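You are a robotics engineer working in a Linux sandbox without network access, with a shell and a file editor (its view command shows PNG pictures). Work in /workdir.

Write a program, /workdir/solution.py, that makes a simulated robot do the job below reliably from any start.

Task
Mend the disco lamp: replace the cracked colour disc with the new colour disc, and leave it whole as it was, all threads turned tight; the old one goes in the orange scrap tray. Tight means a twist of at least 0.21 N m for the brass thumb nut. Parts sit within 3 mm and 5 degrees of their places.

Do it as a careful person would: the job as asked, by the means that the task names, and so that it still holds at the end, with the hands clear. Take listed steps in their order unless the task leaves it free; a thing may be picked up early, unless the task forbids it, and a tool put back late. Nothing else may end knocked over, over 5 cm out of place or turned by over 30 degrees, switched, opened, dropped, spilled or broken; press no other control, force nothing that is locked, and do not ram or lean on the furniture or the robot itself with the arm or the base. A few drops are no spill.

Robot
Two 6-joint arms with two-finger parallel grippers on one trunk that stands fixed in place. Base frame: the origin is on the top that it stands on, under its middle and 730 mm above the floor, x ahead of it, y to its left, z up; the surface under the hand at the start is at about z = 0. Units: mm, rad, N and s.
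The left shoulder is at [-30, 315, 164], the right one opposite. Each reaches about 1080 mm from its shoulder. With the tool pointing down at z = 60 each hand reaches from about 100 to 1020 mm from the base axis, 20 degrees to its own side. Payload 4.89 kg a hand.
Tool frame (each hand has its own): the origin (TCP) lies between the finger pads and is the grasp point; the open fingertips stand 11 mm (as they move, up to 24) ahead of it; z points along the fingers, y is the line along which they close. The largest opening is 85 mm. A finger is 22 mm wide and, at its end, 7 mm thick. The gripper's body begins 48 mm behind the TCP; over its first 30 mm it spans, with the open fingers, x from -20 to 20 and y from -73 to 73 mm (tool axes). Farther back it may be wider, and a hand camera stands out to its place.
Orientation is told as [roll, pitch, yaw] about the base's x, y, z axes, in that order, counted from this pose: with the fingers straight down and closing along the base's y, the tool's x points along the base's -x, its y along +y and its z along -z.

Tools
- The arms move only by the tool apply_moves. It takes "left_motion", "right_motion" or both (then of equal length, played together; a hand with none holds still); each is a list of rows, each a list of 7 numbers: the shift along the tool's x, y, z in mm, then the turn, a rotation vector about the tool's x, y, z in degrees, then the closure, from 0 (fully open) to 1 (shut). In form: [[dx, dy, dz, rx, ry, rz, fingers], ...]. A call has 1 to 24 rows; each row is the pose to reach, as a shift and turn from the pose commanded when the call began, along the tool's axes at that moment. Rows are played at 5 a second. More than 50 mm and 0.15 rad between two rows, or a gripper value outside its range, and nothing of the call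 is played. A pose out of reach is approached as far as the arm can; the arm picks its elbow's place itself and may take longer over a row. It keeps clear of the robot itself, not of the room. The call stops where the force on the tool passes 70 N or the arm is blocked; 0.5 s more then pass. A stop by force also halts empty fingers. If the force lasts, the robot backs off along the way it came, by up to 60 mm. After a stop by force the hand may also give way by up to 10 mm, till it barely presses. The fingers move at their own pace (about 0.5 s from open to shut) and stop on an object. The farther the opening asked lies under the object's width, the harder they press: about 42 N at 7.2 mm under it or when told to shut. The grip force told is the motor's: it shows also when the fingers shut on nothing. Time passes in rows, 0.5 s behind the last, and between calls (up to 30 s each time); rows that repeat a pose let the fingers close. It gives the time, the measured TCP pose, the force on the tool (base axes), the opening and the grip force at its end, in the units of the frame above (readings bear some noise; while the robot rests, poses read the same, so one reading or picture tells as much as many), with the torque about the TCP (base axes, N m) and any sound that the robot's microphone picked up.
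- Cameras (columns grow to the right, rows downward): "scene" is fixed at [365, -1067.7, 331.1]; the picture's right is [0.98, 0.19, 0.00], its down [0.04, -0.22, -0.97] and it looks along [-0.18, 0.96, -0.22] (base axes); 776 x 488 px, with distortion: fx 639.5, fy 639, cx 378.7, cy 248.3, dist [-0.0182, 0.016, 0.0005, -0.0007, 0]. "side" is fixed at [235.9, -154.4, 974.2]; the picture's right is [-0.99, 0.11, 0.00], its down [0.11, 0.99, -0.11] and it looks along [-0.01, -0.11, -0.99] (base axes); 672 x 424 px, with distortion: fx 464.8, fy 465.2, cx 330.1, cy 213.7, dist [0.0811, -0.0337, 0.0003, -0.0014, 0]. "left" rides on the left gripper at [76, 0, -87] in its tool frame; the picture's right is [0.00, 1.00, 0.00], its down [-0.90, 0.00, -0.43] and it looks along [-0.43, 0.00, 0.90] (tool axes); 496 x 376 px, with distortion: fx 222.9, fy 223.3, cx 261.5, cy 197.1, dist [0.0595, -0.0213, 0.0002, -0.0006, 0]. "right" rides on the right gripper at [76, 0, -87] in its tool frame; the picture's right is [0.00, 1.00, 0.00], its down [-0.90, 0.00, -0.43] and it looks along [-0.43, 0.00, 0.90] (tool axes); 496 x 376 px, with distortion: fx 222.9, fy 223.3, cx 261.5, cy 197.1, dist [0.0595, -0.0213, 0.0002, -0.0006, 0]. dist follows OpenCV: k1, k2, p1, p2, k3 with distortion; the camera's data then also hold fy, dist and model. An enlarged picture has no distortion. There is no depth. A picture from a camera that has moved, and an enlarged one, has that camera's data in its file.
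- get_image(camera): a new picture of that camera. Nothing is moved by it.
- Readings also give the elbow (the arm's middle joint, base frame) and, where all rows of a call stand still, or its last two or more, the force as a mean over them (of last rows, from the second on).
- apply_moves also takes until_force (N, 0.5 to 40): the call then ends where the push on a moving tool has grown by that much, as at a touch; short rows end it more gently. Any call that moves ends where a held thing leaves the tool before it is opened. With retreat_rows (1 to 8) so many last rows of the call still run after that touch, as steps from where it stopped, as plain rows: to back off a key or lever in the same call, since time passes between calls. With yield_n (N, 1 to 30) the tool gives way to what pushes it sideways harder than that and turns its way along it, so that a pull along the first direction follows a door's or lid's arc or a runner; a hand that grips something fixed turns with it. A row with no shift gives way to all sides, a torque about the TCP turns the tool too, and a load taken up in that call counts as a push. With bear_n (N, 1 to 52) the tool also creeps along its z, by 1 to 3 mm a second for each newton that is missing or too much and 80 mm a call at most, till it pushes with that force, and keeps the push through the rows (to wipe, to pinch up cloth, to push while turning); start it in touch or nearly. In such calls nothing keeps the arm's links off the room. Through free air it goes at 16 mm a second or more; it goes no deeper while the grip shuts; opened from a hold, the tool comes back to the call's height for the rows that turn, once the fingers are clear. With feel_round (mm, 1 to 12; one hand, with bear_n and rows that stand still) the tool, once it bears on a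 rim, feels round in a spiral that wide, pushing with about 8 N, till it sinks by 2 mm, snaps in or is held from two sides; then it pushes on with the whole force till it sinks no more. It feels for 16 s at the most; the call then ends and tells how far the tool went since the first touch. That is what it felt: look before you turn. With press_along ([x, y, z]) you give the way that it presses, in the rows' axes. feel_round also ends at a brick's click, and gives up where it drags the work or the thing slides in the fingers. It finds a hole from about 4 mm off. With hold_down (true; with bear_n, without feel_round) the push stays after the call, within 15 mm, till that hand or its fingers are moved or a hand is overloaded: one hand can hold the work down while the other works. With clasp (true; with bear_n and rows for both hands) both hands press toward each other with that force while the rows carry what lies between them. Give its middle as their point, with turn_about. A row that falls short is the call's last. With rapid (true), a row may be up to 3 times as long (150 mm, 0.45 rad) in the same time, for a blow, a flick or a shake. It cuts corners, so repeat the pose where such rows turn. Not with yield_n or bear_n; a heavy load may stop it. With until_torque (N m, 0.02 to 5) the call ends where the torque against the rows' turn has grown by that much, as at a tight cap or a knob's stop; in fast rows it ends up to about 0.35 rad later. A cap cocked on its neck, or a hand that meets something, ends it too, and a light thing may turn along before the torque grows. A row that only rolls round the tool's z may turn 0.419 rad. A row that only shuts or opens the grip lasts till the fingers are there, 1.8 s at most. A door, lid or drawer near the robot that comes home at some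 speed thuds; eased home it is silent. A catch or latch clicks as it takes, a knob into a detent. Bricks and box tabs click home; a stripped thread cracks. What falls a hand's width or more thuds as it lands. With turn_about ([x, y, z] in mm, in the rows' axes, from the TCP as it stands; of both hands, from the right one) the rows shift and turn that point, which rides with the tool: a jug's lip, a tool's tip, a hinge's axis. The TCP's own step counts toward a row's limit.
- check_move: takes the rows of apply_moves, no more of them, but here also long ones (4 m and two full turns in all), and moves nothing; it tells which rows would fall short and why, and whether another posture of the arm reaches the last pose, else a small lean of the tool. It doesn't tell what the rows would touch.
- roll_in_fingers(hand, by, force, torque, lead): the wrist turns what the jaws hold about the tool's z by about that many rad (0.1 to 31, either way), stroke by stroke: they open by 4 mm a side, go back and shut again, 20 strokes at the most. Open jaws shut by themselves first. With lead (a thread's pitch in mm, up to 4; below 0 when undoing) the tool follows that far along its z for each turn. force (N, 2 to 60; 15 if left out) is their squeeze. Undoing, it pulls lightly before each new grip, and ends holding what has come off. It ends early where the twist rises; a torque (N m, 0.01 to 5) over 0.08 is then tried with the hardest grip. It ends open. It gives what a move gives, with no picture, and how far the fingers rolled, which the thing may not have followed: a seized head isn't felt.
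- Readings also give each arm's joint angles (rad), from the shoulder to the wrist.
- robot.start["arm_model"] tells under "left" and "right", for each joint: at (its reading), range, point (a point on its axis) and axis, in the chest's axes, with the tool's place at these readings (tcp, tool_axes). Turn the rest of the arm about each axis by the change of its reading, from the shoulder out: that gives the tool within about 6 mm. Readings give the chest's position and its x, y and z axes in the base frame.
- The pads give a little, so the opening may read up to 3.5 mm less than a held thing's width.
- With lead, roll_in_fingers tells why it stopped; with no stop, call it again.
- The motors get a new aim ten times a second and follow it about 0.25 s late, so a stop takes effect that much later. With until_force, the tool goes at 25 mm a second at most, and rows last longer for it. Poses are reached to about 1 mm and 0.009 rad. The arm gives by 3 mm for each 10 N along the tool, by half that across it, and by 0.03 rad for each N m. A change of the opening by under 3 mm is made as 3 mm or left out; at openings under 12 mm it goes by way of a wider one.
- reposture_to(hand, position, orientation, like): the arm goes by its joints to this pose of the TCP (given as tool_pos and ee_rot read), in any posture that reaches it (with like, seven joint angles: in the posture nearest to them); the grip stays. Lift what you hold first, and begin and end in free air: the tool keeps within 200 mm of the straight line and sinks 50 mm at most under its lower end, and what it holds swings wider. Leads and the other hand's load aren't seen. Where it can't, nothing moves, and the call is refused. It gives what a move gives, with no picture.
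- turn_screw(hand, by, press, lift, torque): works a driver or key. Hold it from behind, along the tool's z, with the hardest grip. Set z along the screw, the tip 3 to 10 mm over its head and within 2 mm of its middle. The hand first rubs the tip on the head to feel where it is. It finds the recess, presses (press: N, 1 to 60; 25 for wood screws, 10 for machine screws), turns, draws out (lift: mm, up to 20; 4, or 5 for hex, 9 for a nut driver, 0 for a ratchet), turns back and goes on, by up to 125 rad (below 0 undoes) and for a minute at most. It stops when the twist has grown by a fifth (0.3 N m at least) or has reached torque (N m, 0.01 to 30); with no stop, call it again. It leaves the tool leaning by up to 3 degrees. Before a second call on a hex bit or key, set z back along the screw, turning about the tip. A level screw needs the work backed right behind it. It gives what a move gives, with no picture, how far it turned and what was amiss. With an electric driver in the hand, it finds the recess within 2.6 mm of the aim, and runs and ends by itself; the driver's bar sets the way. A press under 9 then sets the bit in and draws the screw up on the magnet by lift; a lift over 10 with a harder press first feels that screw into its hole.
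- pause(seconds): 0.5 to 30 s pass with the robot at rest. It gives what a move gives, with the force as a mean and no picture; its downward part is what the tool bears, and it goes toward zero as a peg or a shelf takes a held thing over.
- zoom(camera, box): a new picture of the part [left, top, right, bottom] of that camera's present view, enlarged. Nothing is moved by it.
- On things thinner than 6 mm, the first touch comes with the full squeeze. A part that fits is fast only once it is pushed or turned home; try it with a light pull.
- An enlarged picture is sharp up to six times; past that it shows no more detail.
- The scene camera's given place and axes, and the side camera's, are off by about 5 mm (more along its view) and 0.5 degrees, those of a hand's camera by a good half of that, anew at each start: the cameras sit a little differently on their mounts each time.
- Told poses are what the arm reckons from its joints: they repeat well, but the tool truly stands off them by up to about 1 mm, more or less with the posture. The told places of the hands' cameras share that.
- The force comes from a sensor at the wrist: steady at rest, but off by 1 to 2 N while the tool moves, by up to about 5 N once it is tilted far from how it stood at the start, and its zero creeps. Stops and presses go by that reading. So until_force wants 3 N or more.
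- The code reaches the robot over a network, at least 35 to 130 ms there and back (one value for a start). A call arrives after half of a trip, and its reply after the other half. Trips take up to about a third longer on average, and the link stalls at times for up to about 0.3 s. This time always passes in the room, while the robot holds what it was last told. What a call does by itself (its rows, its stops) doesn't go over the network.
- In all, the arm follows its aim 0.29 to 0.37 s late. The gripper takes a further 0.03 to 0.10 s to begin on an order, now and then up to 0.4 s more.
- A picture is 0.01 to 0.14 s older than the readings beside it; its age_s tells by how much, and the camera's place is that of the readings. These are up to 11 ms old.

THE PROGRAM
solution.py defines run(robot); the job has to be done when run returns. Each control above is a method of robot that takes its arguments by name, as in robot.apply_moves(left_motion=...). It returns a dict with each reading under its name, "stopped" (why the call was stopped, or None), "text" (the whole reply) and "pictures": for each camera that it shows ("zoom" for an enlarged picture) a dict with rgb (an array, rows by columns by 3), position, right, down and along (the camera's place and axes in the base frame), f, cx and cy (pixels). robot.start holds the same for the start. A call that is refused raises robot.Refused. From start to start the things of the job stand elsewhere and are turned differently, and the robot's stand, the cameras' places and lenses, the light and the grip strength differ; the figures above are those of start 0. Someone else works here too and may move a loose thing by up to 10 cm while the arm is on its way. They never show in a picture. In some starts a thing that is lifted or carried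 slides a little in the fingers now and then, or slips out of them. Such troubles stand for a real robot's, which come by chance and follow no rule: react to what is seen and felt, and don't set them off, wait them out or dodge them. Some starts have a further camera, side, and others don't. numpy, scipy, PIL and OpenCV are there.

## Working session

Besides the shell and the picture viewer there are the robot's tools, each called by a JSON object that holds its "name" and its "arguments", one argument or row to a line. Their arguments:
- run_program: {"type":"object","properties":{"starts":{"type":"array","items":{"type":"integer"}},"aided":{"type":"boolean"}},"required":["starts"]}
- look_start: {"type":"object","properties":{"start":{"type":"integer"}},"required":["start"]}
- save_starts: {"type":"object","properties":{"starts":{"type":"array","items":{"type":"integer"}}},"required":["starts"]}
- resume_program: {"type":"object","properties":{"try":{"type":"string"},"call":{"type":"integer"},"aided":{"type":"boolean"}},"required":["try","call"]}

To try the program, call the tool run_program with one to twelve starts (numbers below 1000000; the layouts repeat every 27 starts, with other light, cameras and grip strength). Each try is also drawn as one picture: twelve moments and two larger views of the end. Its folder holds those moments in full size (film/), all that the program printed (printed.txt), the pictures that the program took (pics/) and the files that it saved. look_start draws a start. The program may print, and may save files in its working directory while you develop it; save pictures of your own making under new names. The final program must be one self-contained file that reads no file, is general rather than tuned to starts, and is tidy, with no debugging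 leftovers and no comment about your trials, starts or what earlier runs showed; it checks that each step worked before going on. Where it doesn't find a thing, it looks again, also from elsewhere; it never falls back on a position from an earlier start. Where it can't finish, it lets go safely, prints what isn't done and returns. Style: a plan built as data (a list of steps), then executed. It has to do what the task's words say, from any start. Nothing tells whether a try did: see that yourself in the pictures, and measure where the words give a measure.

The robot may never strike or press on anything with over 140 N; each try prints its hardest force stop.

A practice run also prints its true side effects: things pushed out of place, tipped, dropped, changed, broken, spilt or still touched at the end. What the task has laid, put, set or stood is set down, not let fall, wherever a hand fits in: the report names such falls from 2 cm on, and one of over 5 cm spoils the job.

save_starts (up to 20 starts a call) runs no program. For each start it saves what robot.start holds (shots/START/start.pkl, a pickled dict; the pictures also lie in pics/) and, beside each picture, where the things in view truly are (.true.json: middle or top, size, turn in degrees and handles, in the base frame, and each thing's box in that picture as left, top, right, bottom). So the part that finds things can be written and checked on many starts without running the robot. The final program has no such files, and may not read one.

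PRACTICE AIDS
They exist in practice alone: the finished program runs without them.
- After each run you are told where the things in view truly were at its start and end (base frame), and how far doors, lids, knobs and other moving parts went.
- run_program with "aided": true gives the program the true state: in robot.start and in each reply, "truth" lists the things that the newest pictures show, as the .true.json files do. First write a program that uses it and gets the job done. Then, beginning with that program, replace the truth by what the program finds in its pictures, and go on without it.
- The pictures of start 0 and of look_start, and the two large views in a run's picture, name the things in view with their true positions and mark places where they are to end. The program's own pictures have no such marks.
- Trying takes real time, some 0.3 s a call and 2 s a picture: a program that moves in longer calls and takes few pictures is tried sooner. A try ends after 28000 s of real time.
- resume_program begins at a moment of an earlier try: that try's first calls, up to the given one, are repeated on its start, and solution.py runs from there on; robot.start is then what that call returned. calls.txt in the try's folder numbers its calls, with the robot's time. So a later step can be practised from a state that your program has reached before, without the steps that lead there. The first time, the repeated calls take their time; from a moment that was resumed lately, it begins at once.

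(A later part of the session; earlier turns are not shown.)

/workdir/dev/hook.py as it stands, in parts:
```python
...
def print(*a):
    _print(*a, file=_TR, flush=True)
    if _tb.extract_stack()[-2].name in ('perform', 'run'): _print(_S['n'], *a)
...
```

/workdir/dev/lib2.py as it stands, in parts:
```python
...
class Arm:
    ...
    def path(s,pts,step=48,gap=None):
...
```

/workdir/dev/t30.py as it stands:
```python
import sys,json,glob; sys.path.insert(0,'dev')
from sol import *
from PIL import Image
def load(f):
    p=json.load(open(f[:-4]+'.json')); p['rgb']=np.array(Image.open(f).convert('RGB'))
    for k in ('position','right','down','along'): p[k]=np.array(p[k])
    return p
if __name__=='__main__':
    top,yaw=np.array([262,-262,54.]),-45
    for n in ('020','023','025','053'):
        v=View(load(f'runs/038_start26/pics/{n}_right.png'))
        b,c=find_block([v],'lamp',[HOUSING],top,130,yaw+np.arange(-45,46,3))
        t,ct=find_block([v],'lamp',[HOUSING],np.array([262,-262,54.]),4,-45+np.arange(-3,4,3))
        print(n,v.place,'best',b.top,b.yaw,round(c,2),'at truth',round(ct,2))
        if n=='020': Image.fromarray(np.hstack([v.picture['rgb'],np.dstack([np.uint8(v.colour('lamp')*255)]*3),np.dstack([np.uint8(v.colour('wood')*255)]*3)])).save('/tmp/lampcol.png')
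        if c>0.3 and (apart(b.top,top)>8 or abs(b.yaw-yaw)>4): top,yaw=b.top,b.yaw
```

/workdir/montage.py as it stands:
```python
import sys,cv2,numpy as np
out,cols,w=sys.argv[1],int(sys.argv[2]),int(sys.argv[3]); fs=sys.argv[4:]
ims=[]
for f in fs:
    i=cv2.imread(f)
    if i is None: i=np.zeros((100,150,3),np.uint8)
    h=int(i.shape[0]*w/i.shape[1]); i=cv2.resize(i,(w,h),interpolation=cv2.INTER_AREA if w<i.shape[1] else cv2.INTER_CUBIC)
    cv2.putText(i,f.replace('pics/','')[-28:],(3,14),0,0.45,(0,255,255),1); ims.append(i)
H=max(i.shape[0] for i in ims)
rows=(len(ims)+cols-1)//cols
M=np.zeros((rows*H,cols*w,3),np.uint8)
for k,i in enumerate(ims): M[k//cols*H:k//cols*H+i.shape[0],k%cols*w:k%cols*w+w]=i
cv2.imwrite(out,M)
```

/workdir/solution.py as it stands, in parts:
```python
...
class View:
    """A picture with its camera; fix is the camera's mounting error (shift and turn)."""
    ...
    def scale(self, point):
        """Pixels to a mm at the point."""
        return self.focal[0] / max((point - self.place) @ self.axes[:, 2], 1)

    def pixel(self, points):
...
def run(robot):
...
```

View /workdir/runs/043_start7024/film.png

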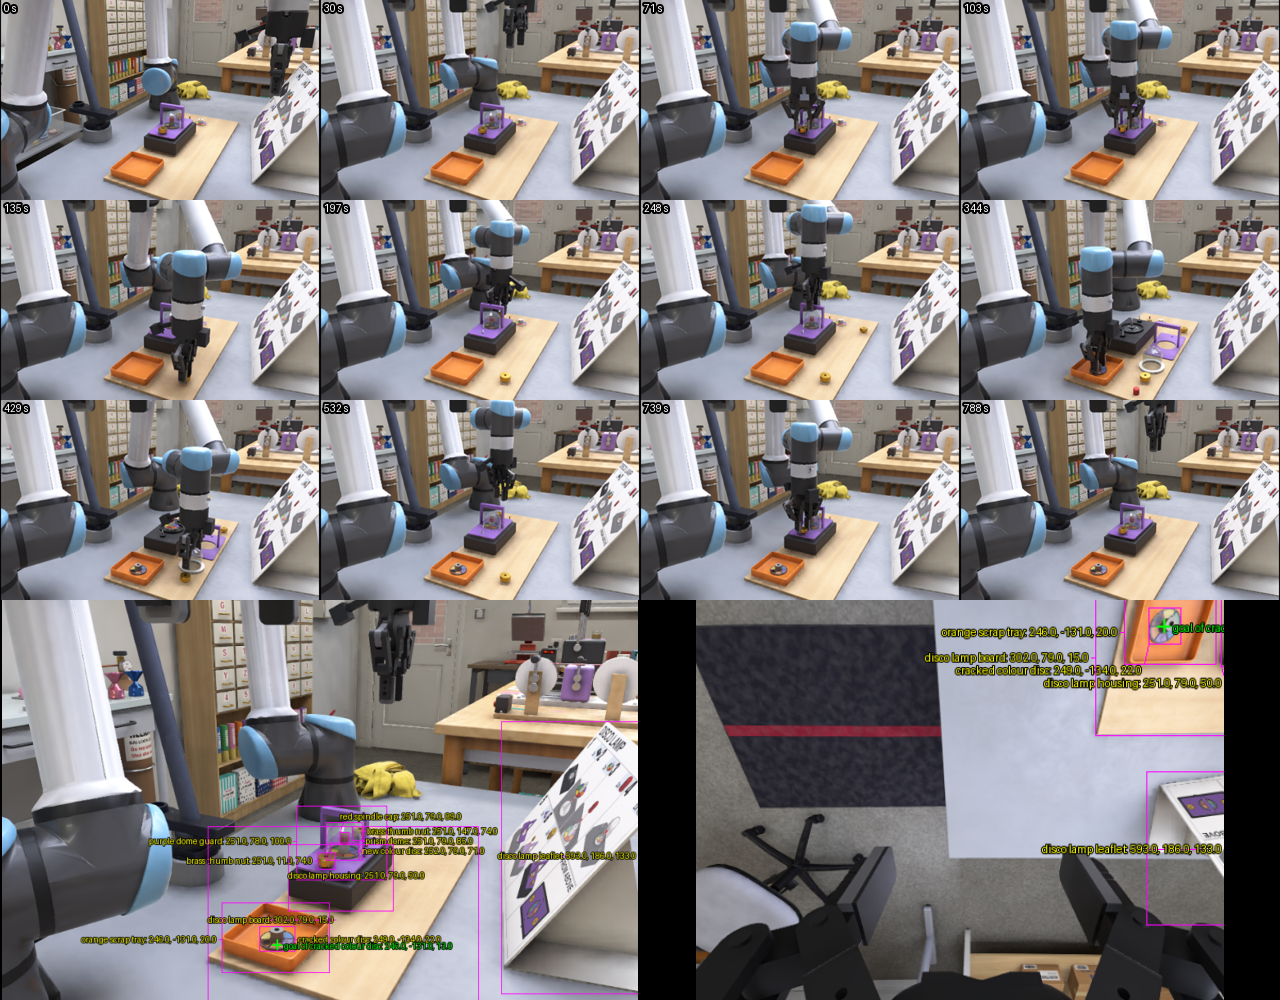

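View /workdir/runs/043_start7017/film.png

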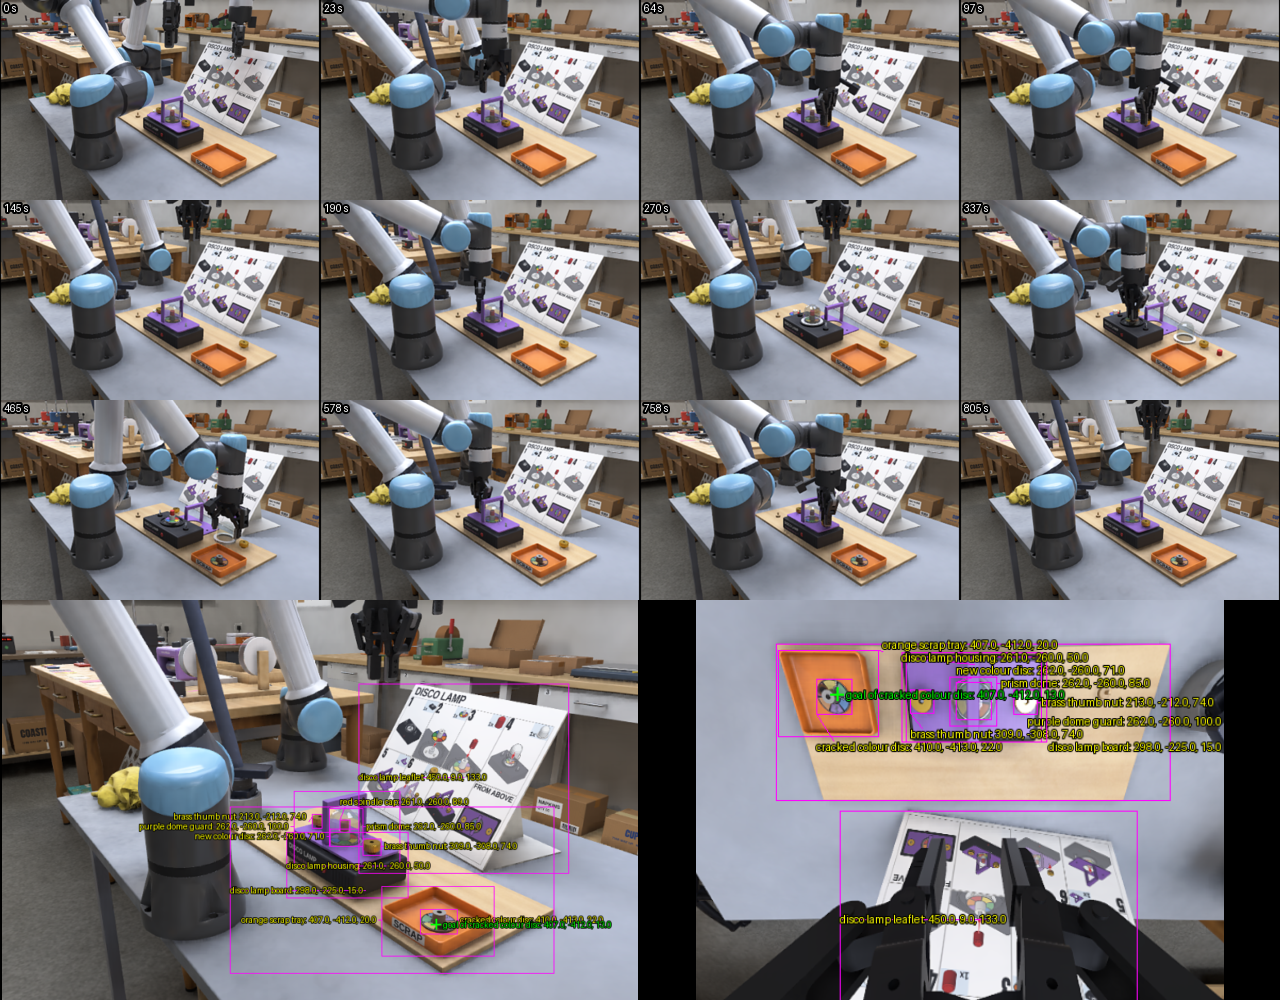

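```bash
cd /workdir; md5sum solution.py
```

```text
22b5ef8ac02f5b52bb535f86d50bf657  solution.py
```

```bash
cd /workdir && python3 - <<'E'
import glob,json,sys,numpy as np
sys.path.insert(0,'dev')
from t30 import *
d='runs/044_start90107/pics'; fs=sorted(f for f in glob.glob(d+'/*.png') if not f.split('/')[-1].startswith('000'))
P=np.array([252,81,92.]); out=[]
for f in fs[len(fs)//2:]:
    v=View(load(f)); u=v.pixel(P); h,w=v.picture['rgb'].shape[:2]; r=45*v.scale(P)
    if 20<u[0]<w-20 and 20<u[1]<h-20:
        im=Image.fromarray(v.picture['rgb']).crop((int(u[0]-r),int(u[1]-r),int(u[0]+r),int(u[1]+r))).resize((300,300),Image.LANCZOS); g='/tmp/c_'+f.split('/')[-1]; im.save(g); out.append(g)
print(len(out))
import subprocess; subprocess.run(['python3','montage.py','/tmp/cap.png','6','260',*out[:8],*out[-10:]])
E
grep -n "#" solution.py | grep -i "start \|trial\|run \|debug\|earlier run" ; grep -n "print(" solution.py; python3 -m pyflakes solution.py 2>&1 | head -3
```

```text
16
1236:                print(f"{action} {' '.join(names)}: {mishap}")
1245:            print("Not done:", "; ".join(" ".join(step).replace("_", " ") for step in PLAN[index:]))
1247:    print("The lamp is mended.")
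python3.13: No module named pyflakes
```

View /tmp/cap.png

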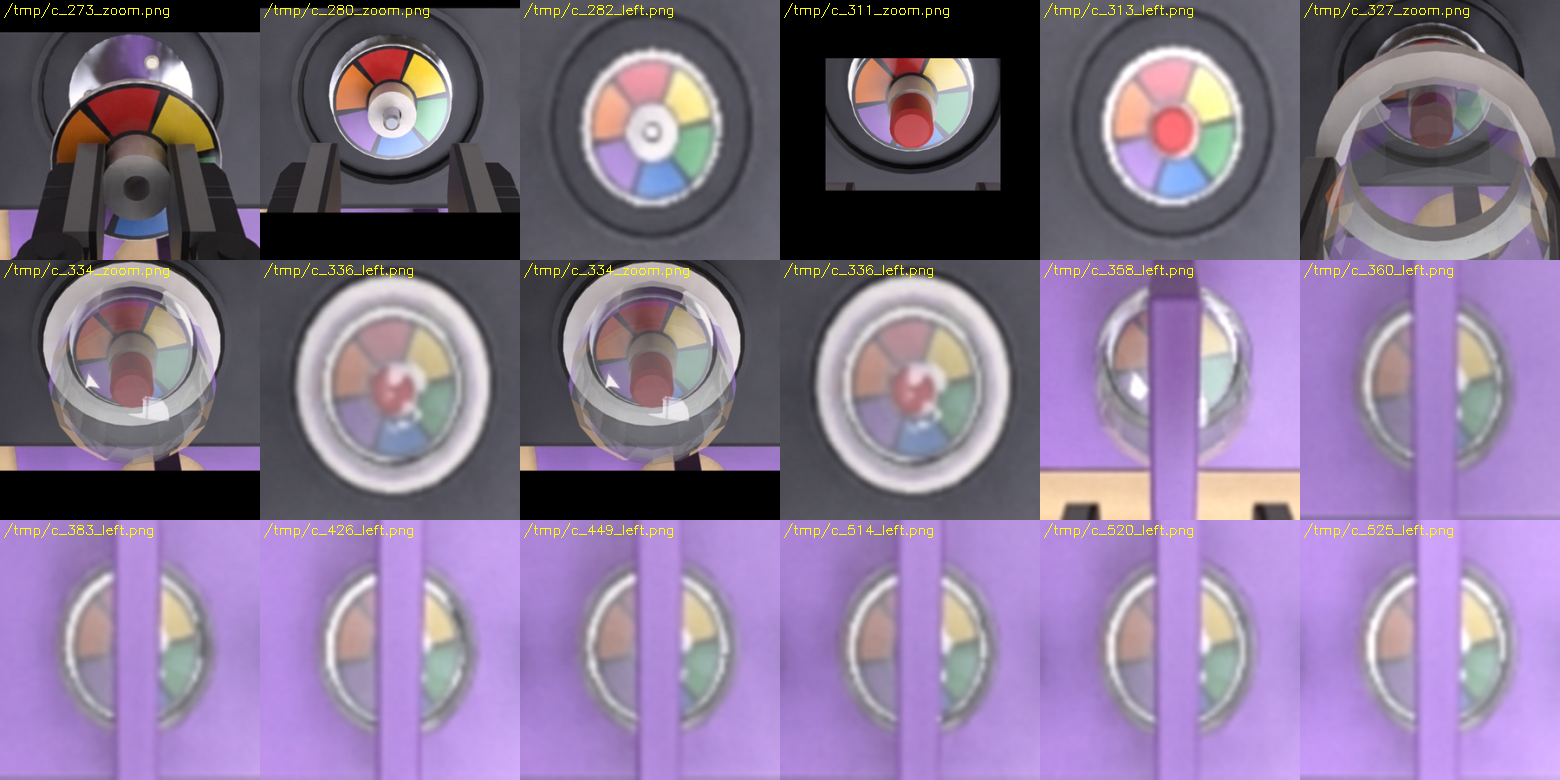

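View /workdir/runs/044_start90112/film.png

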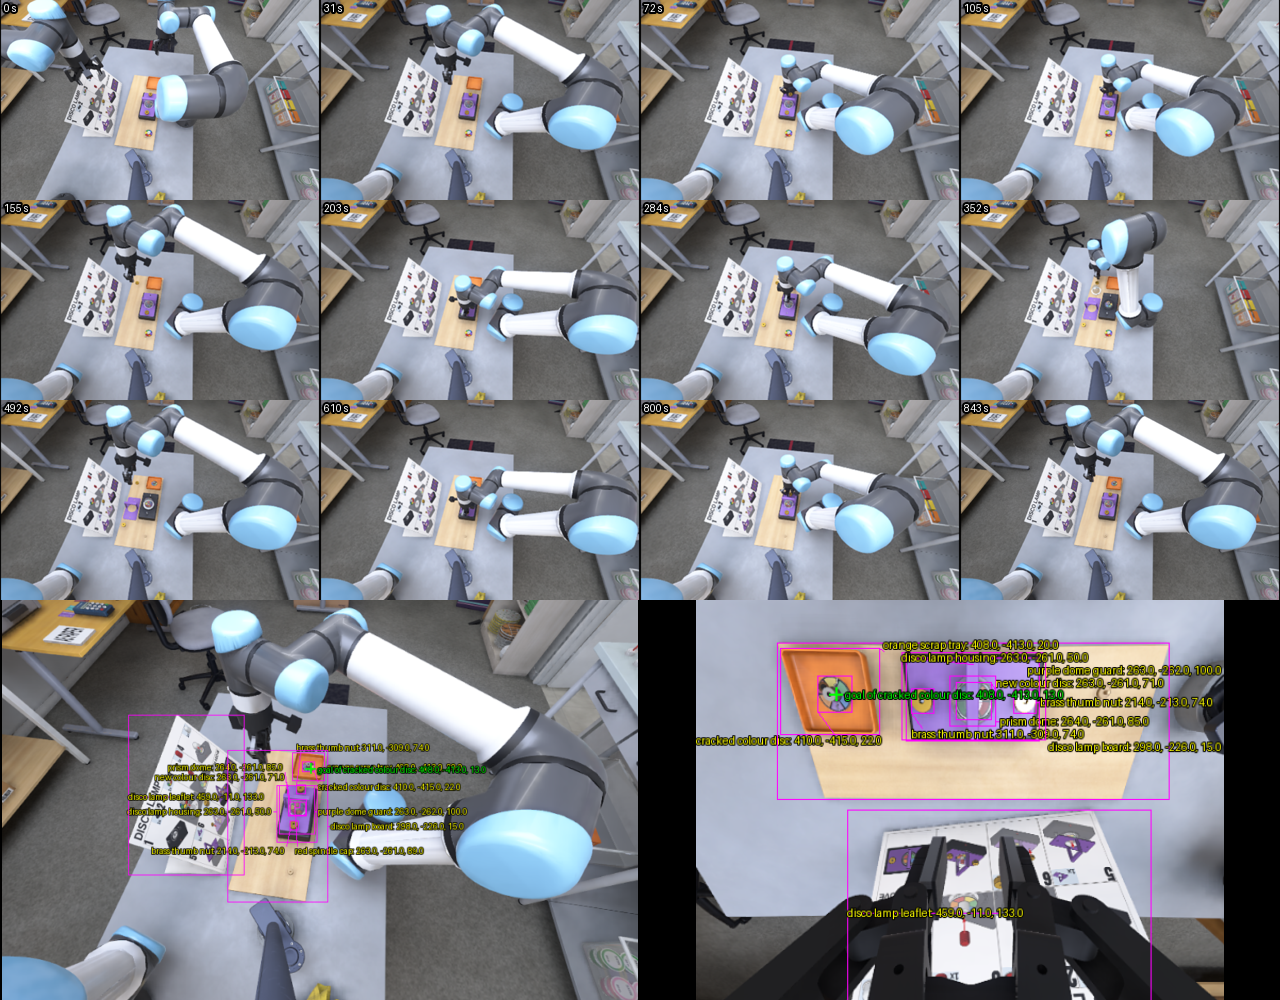

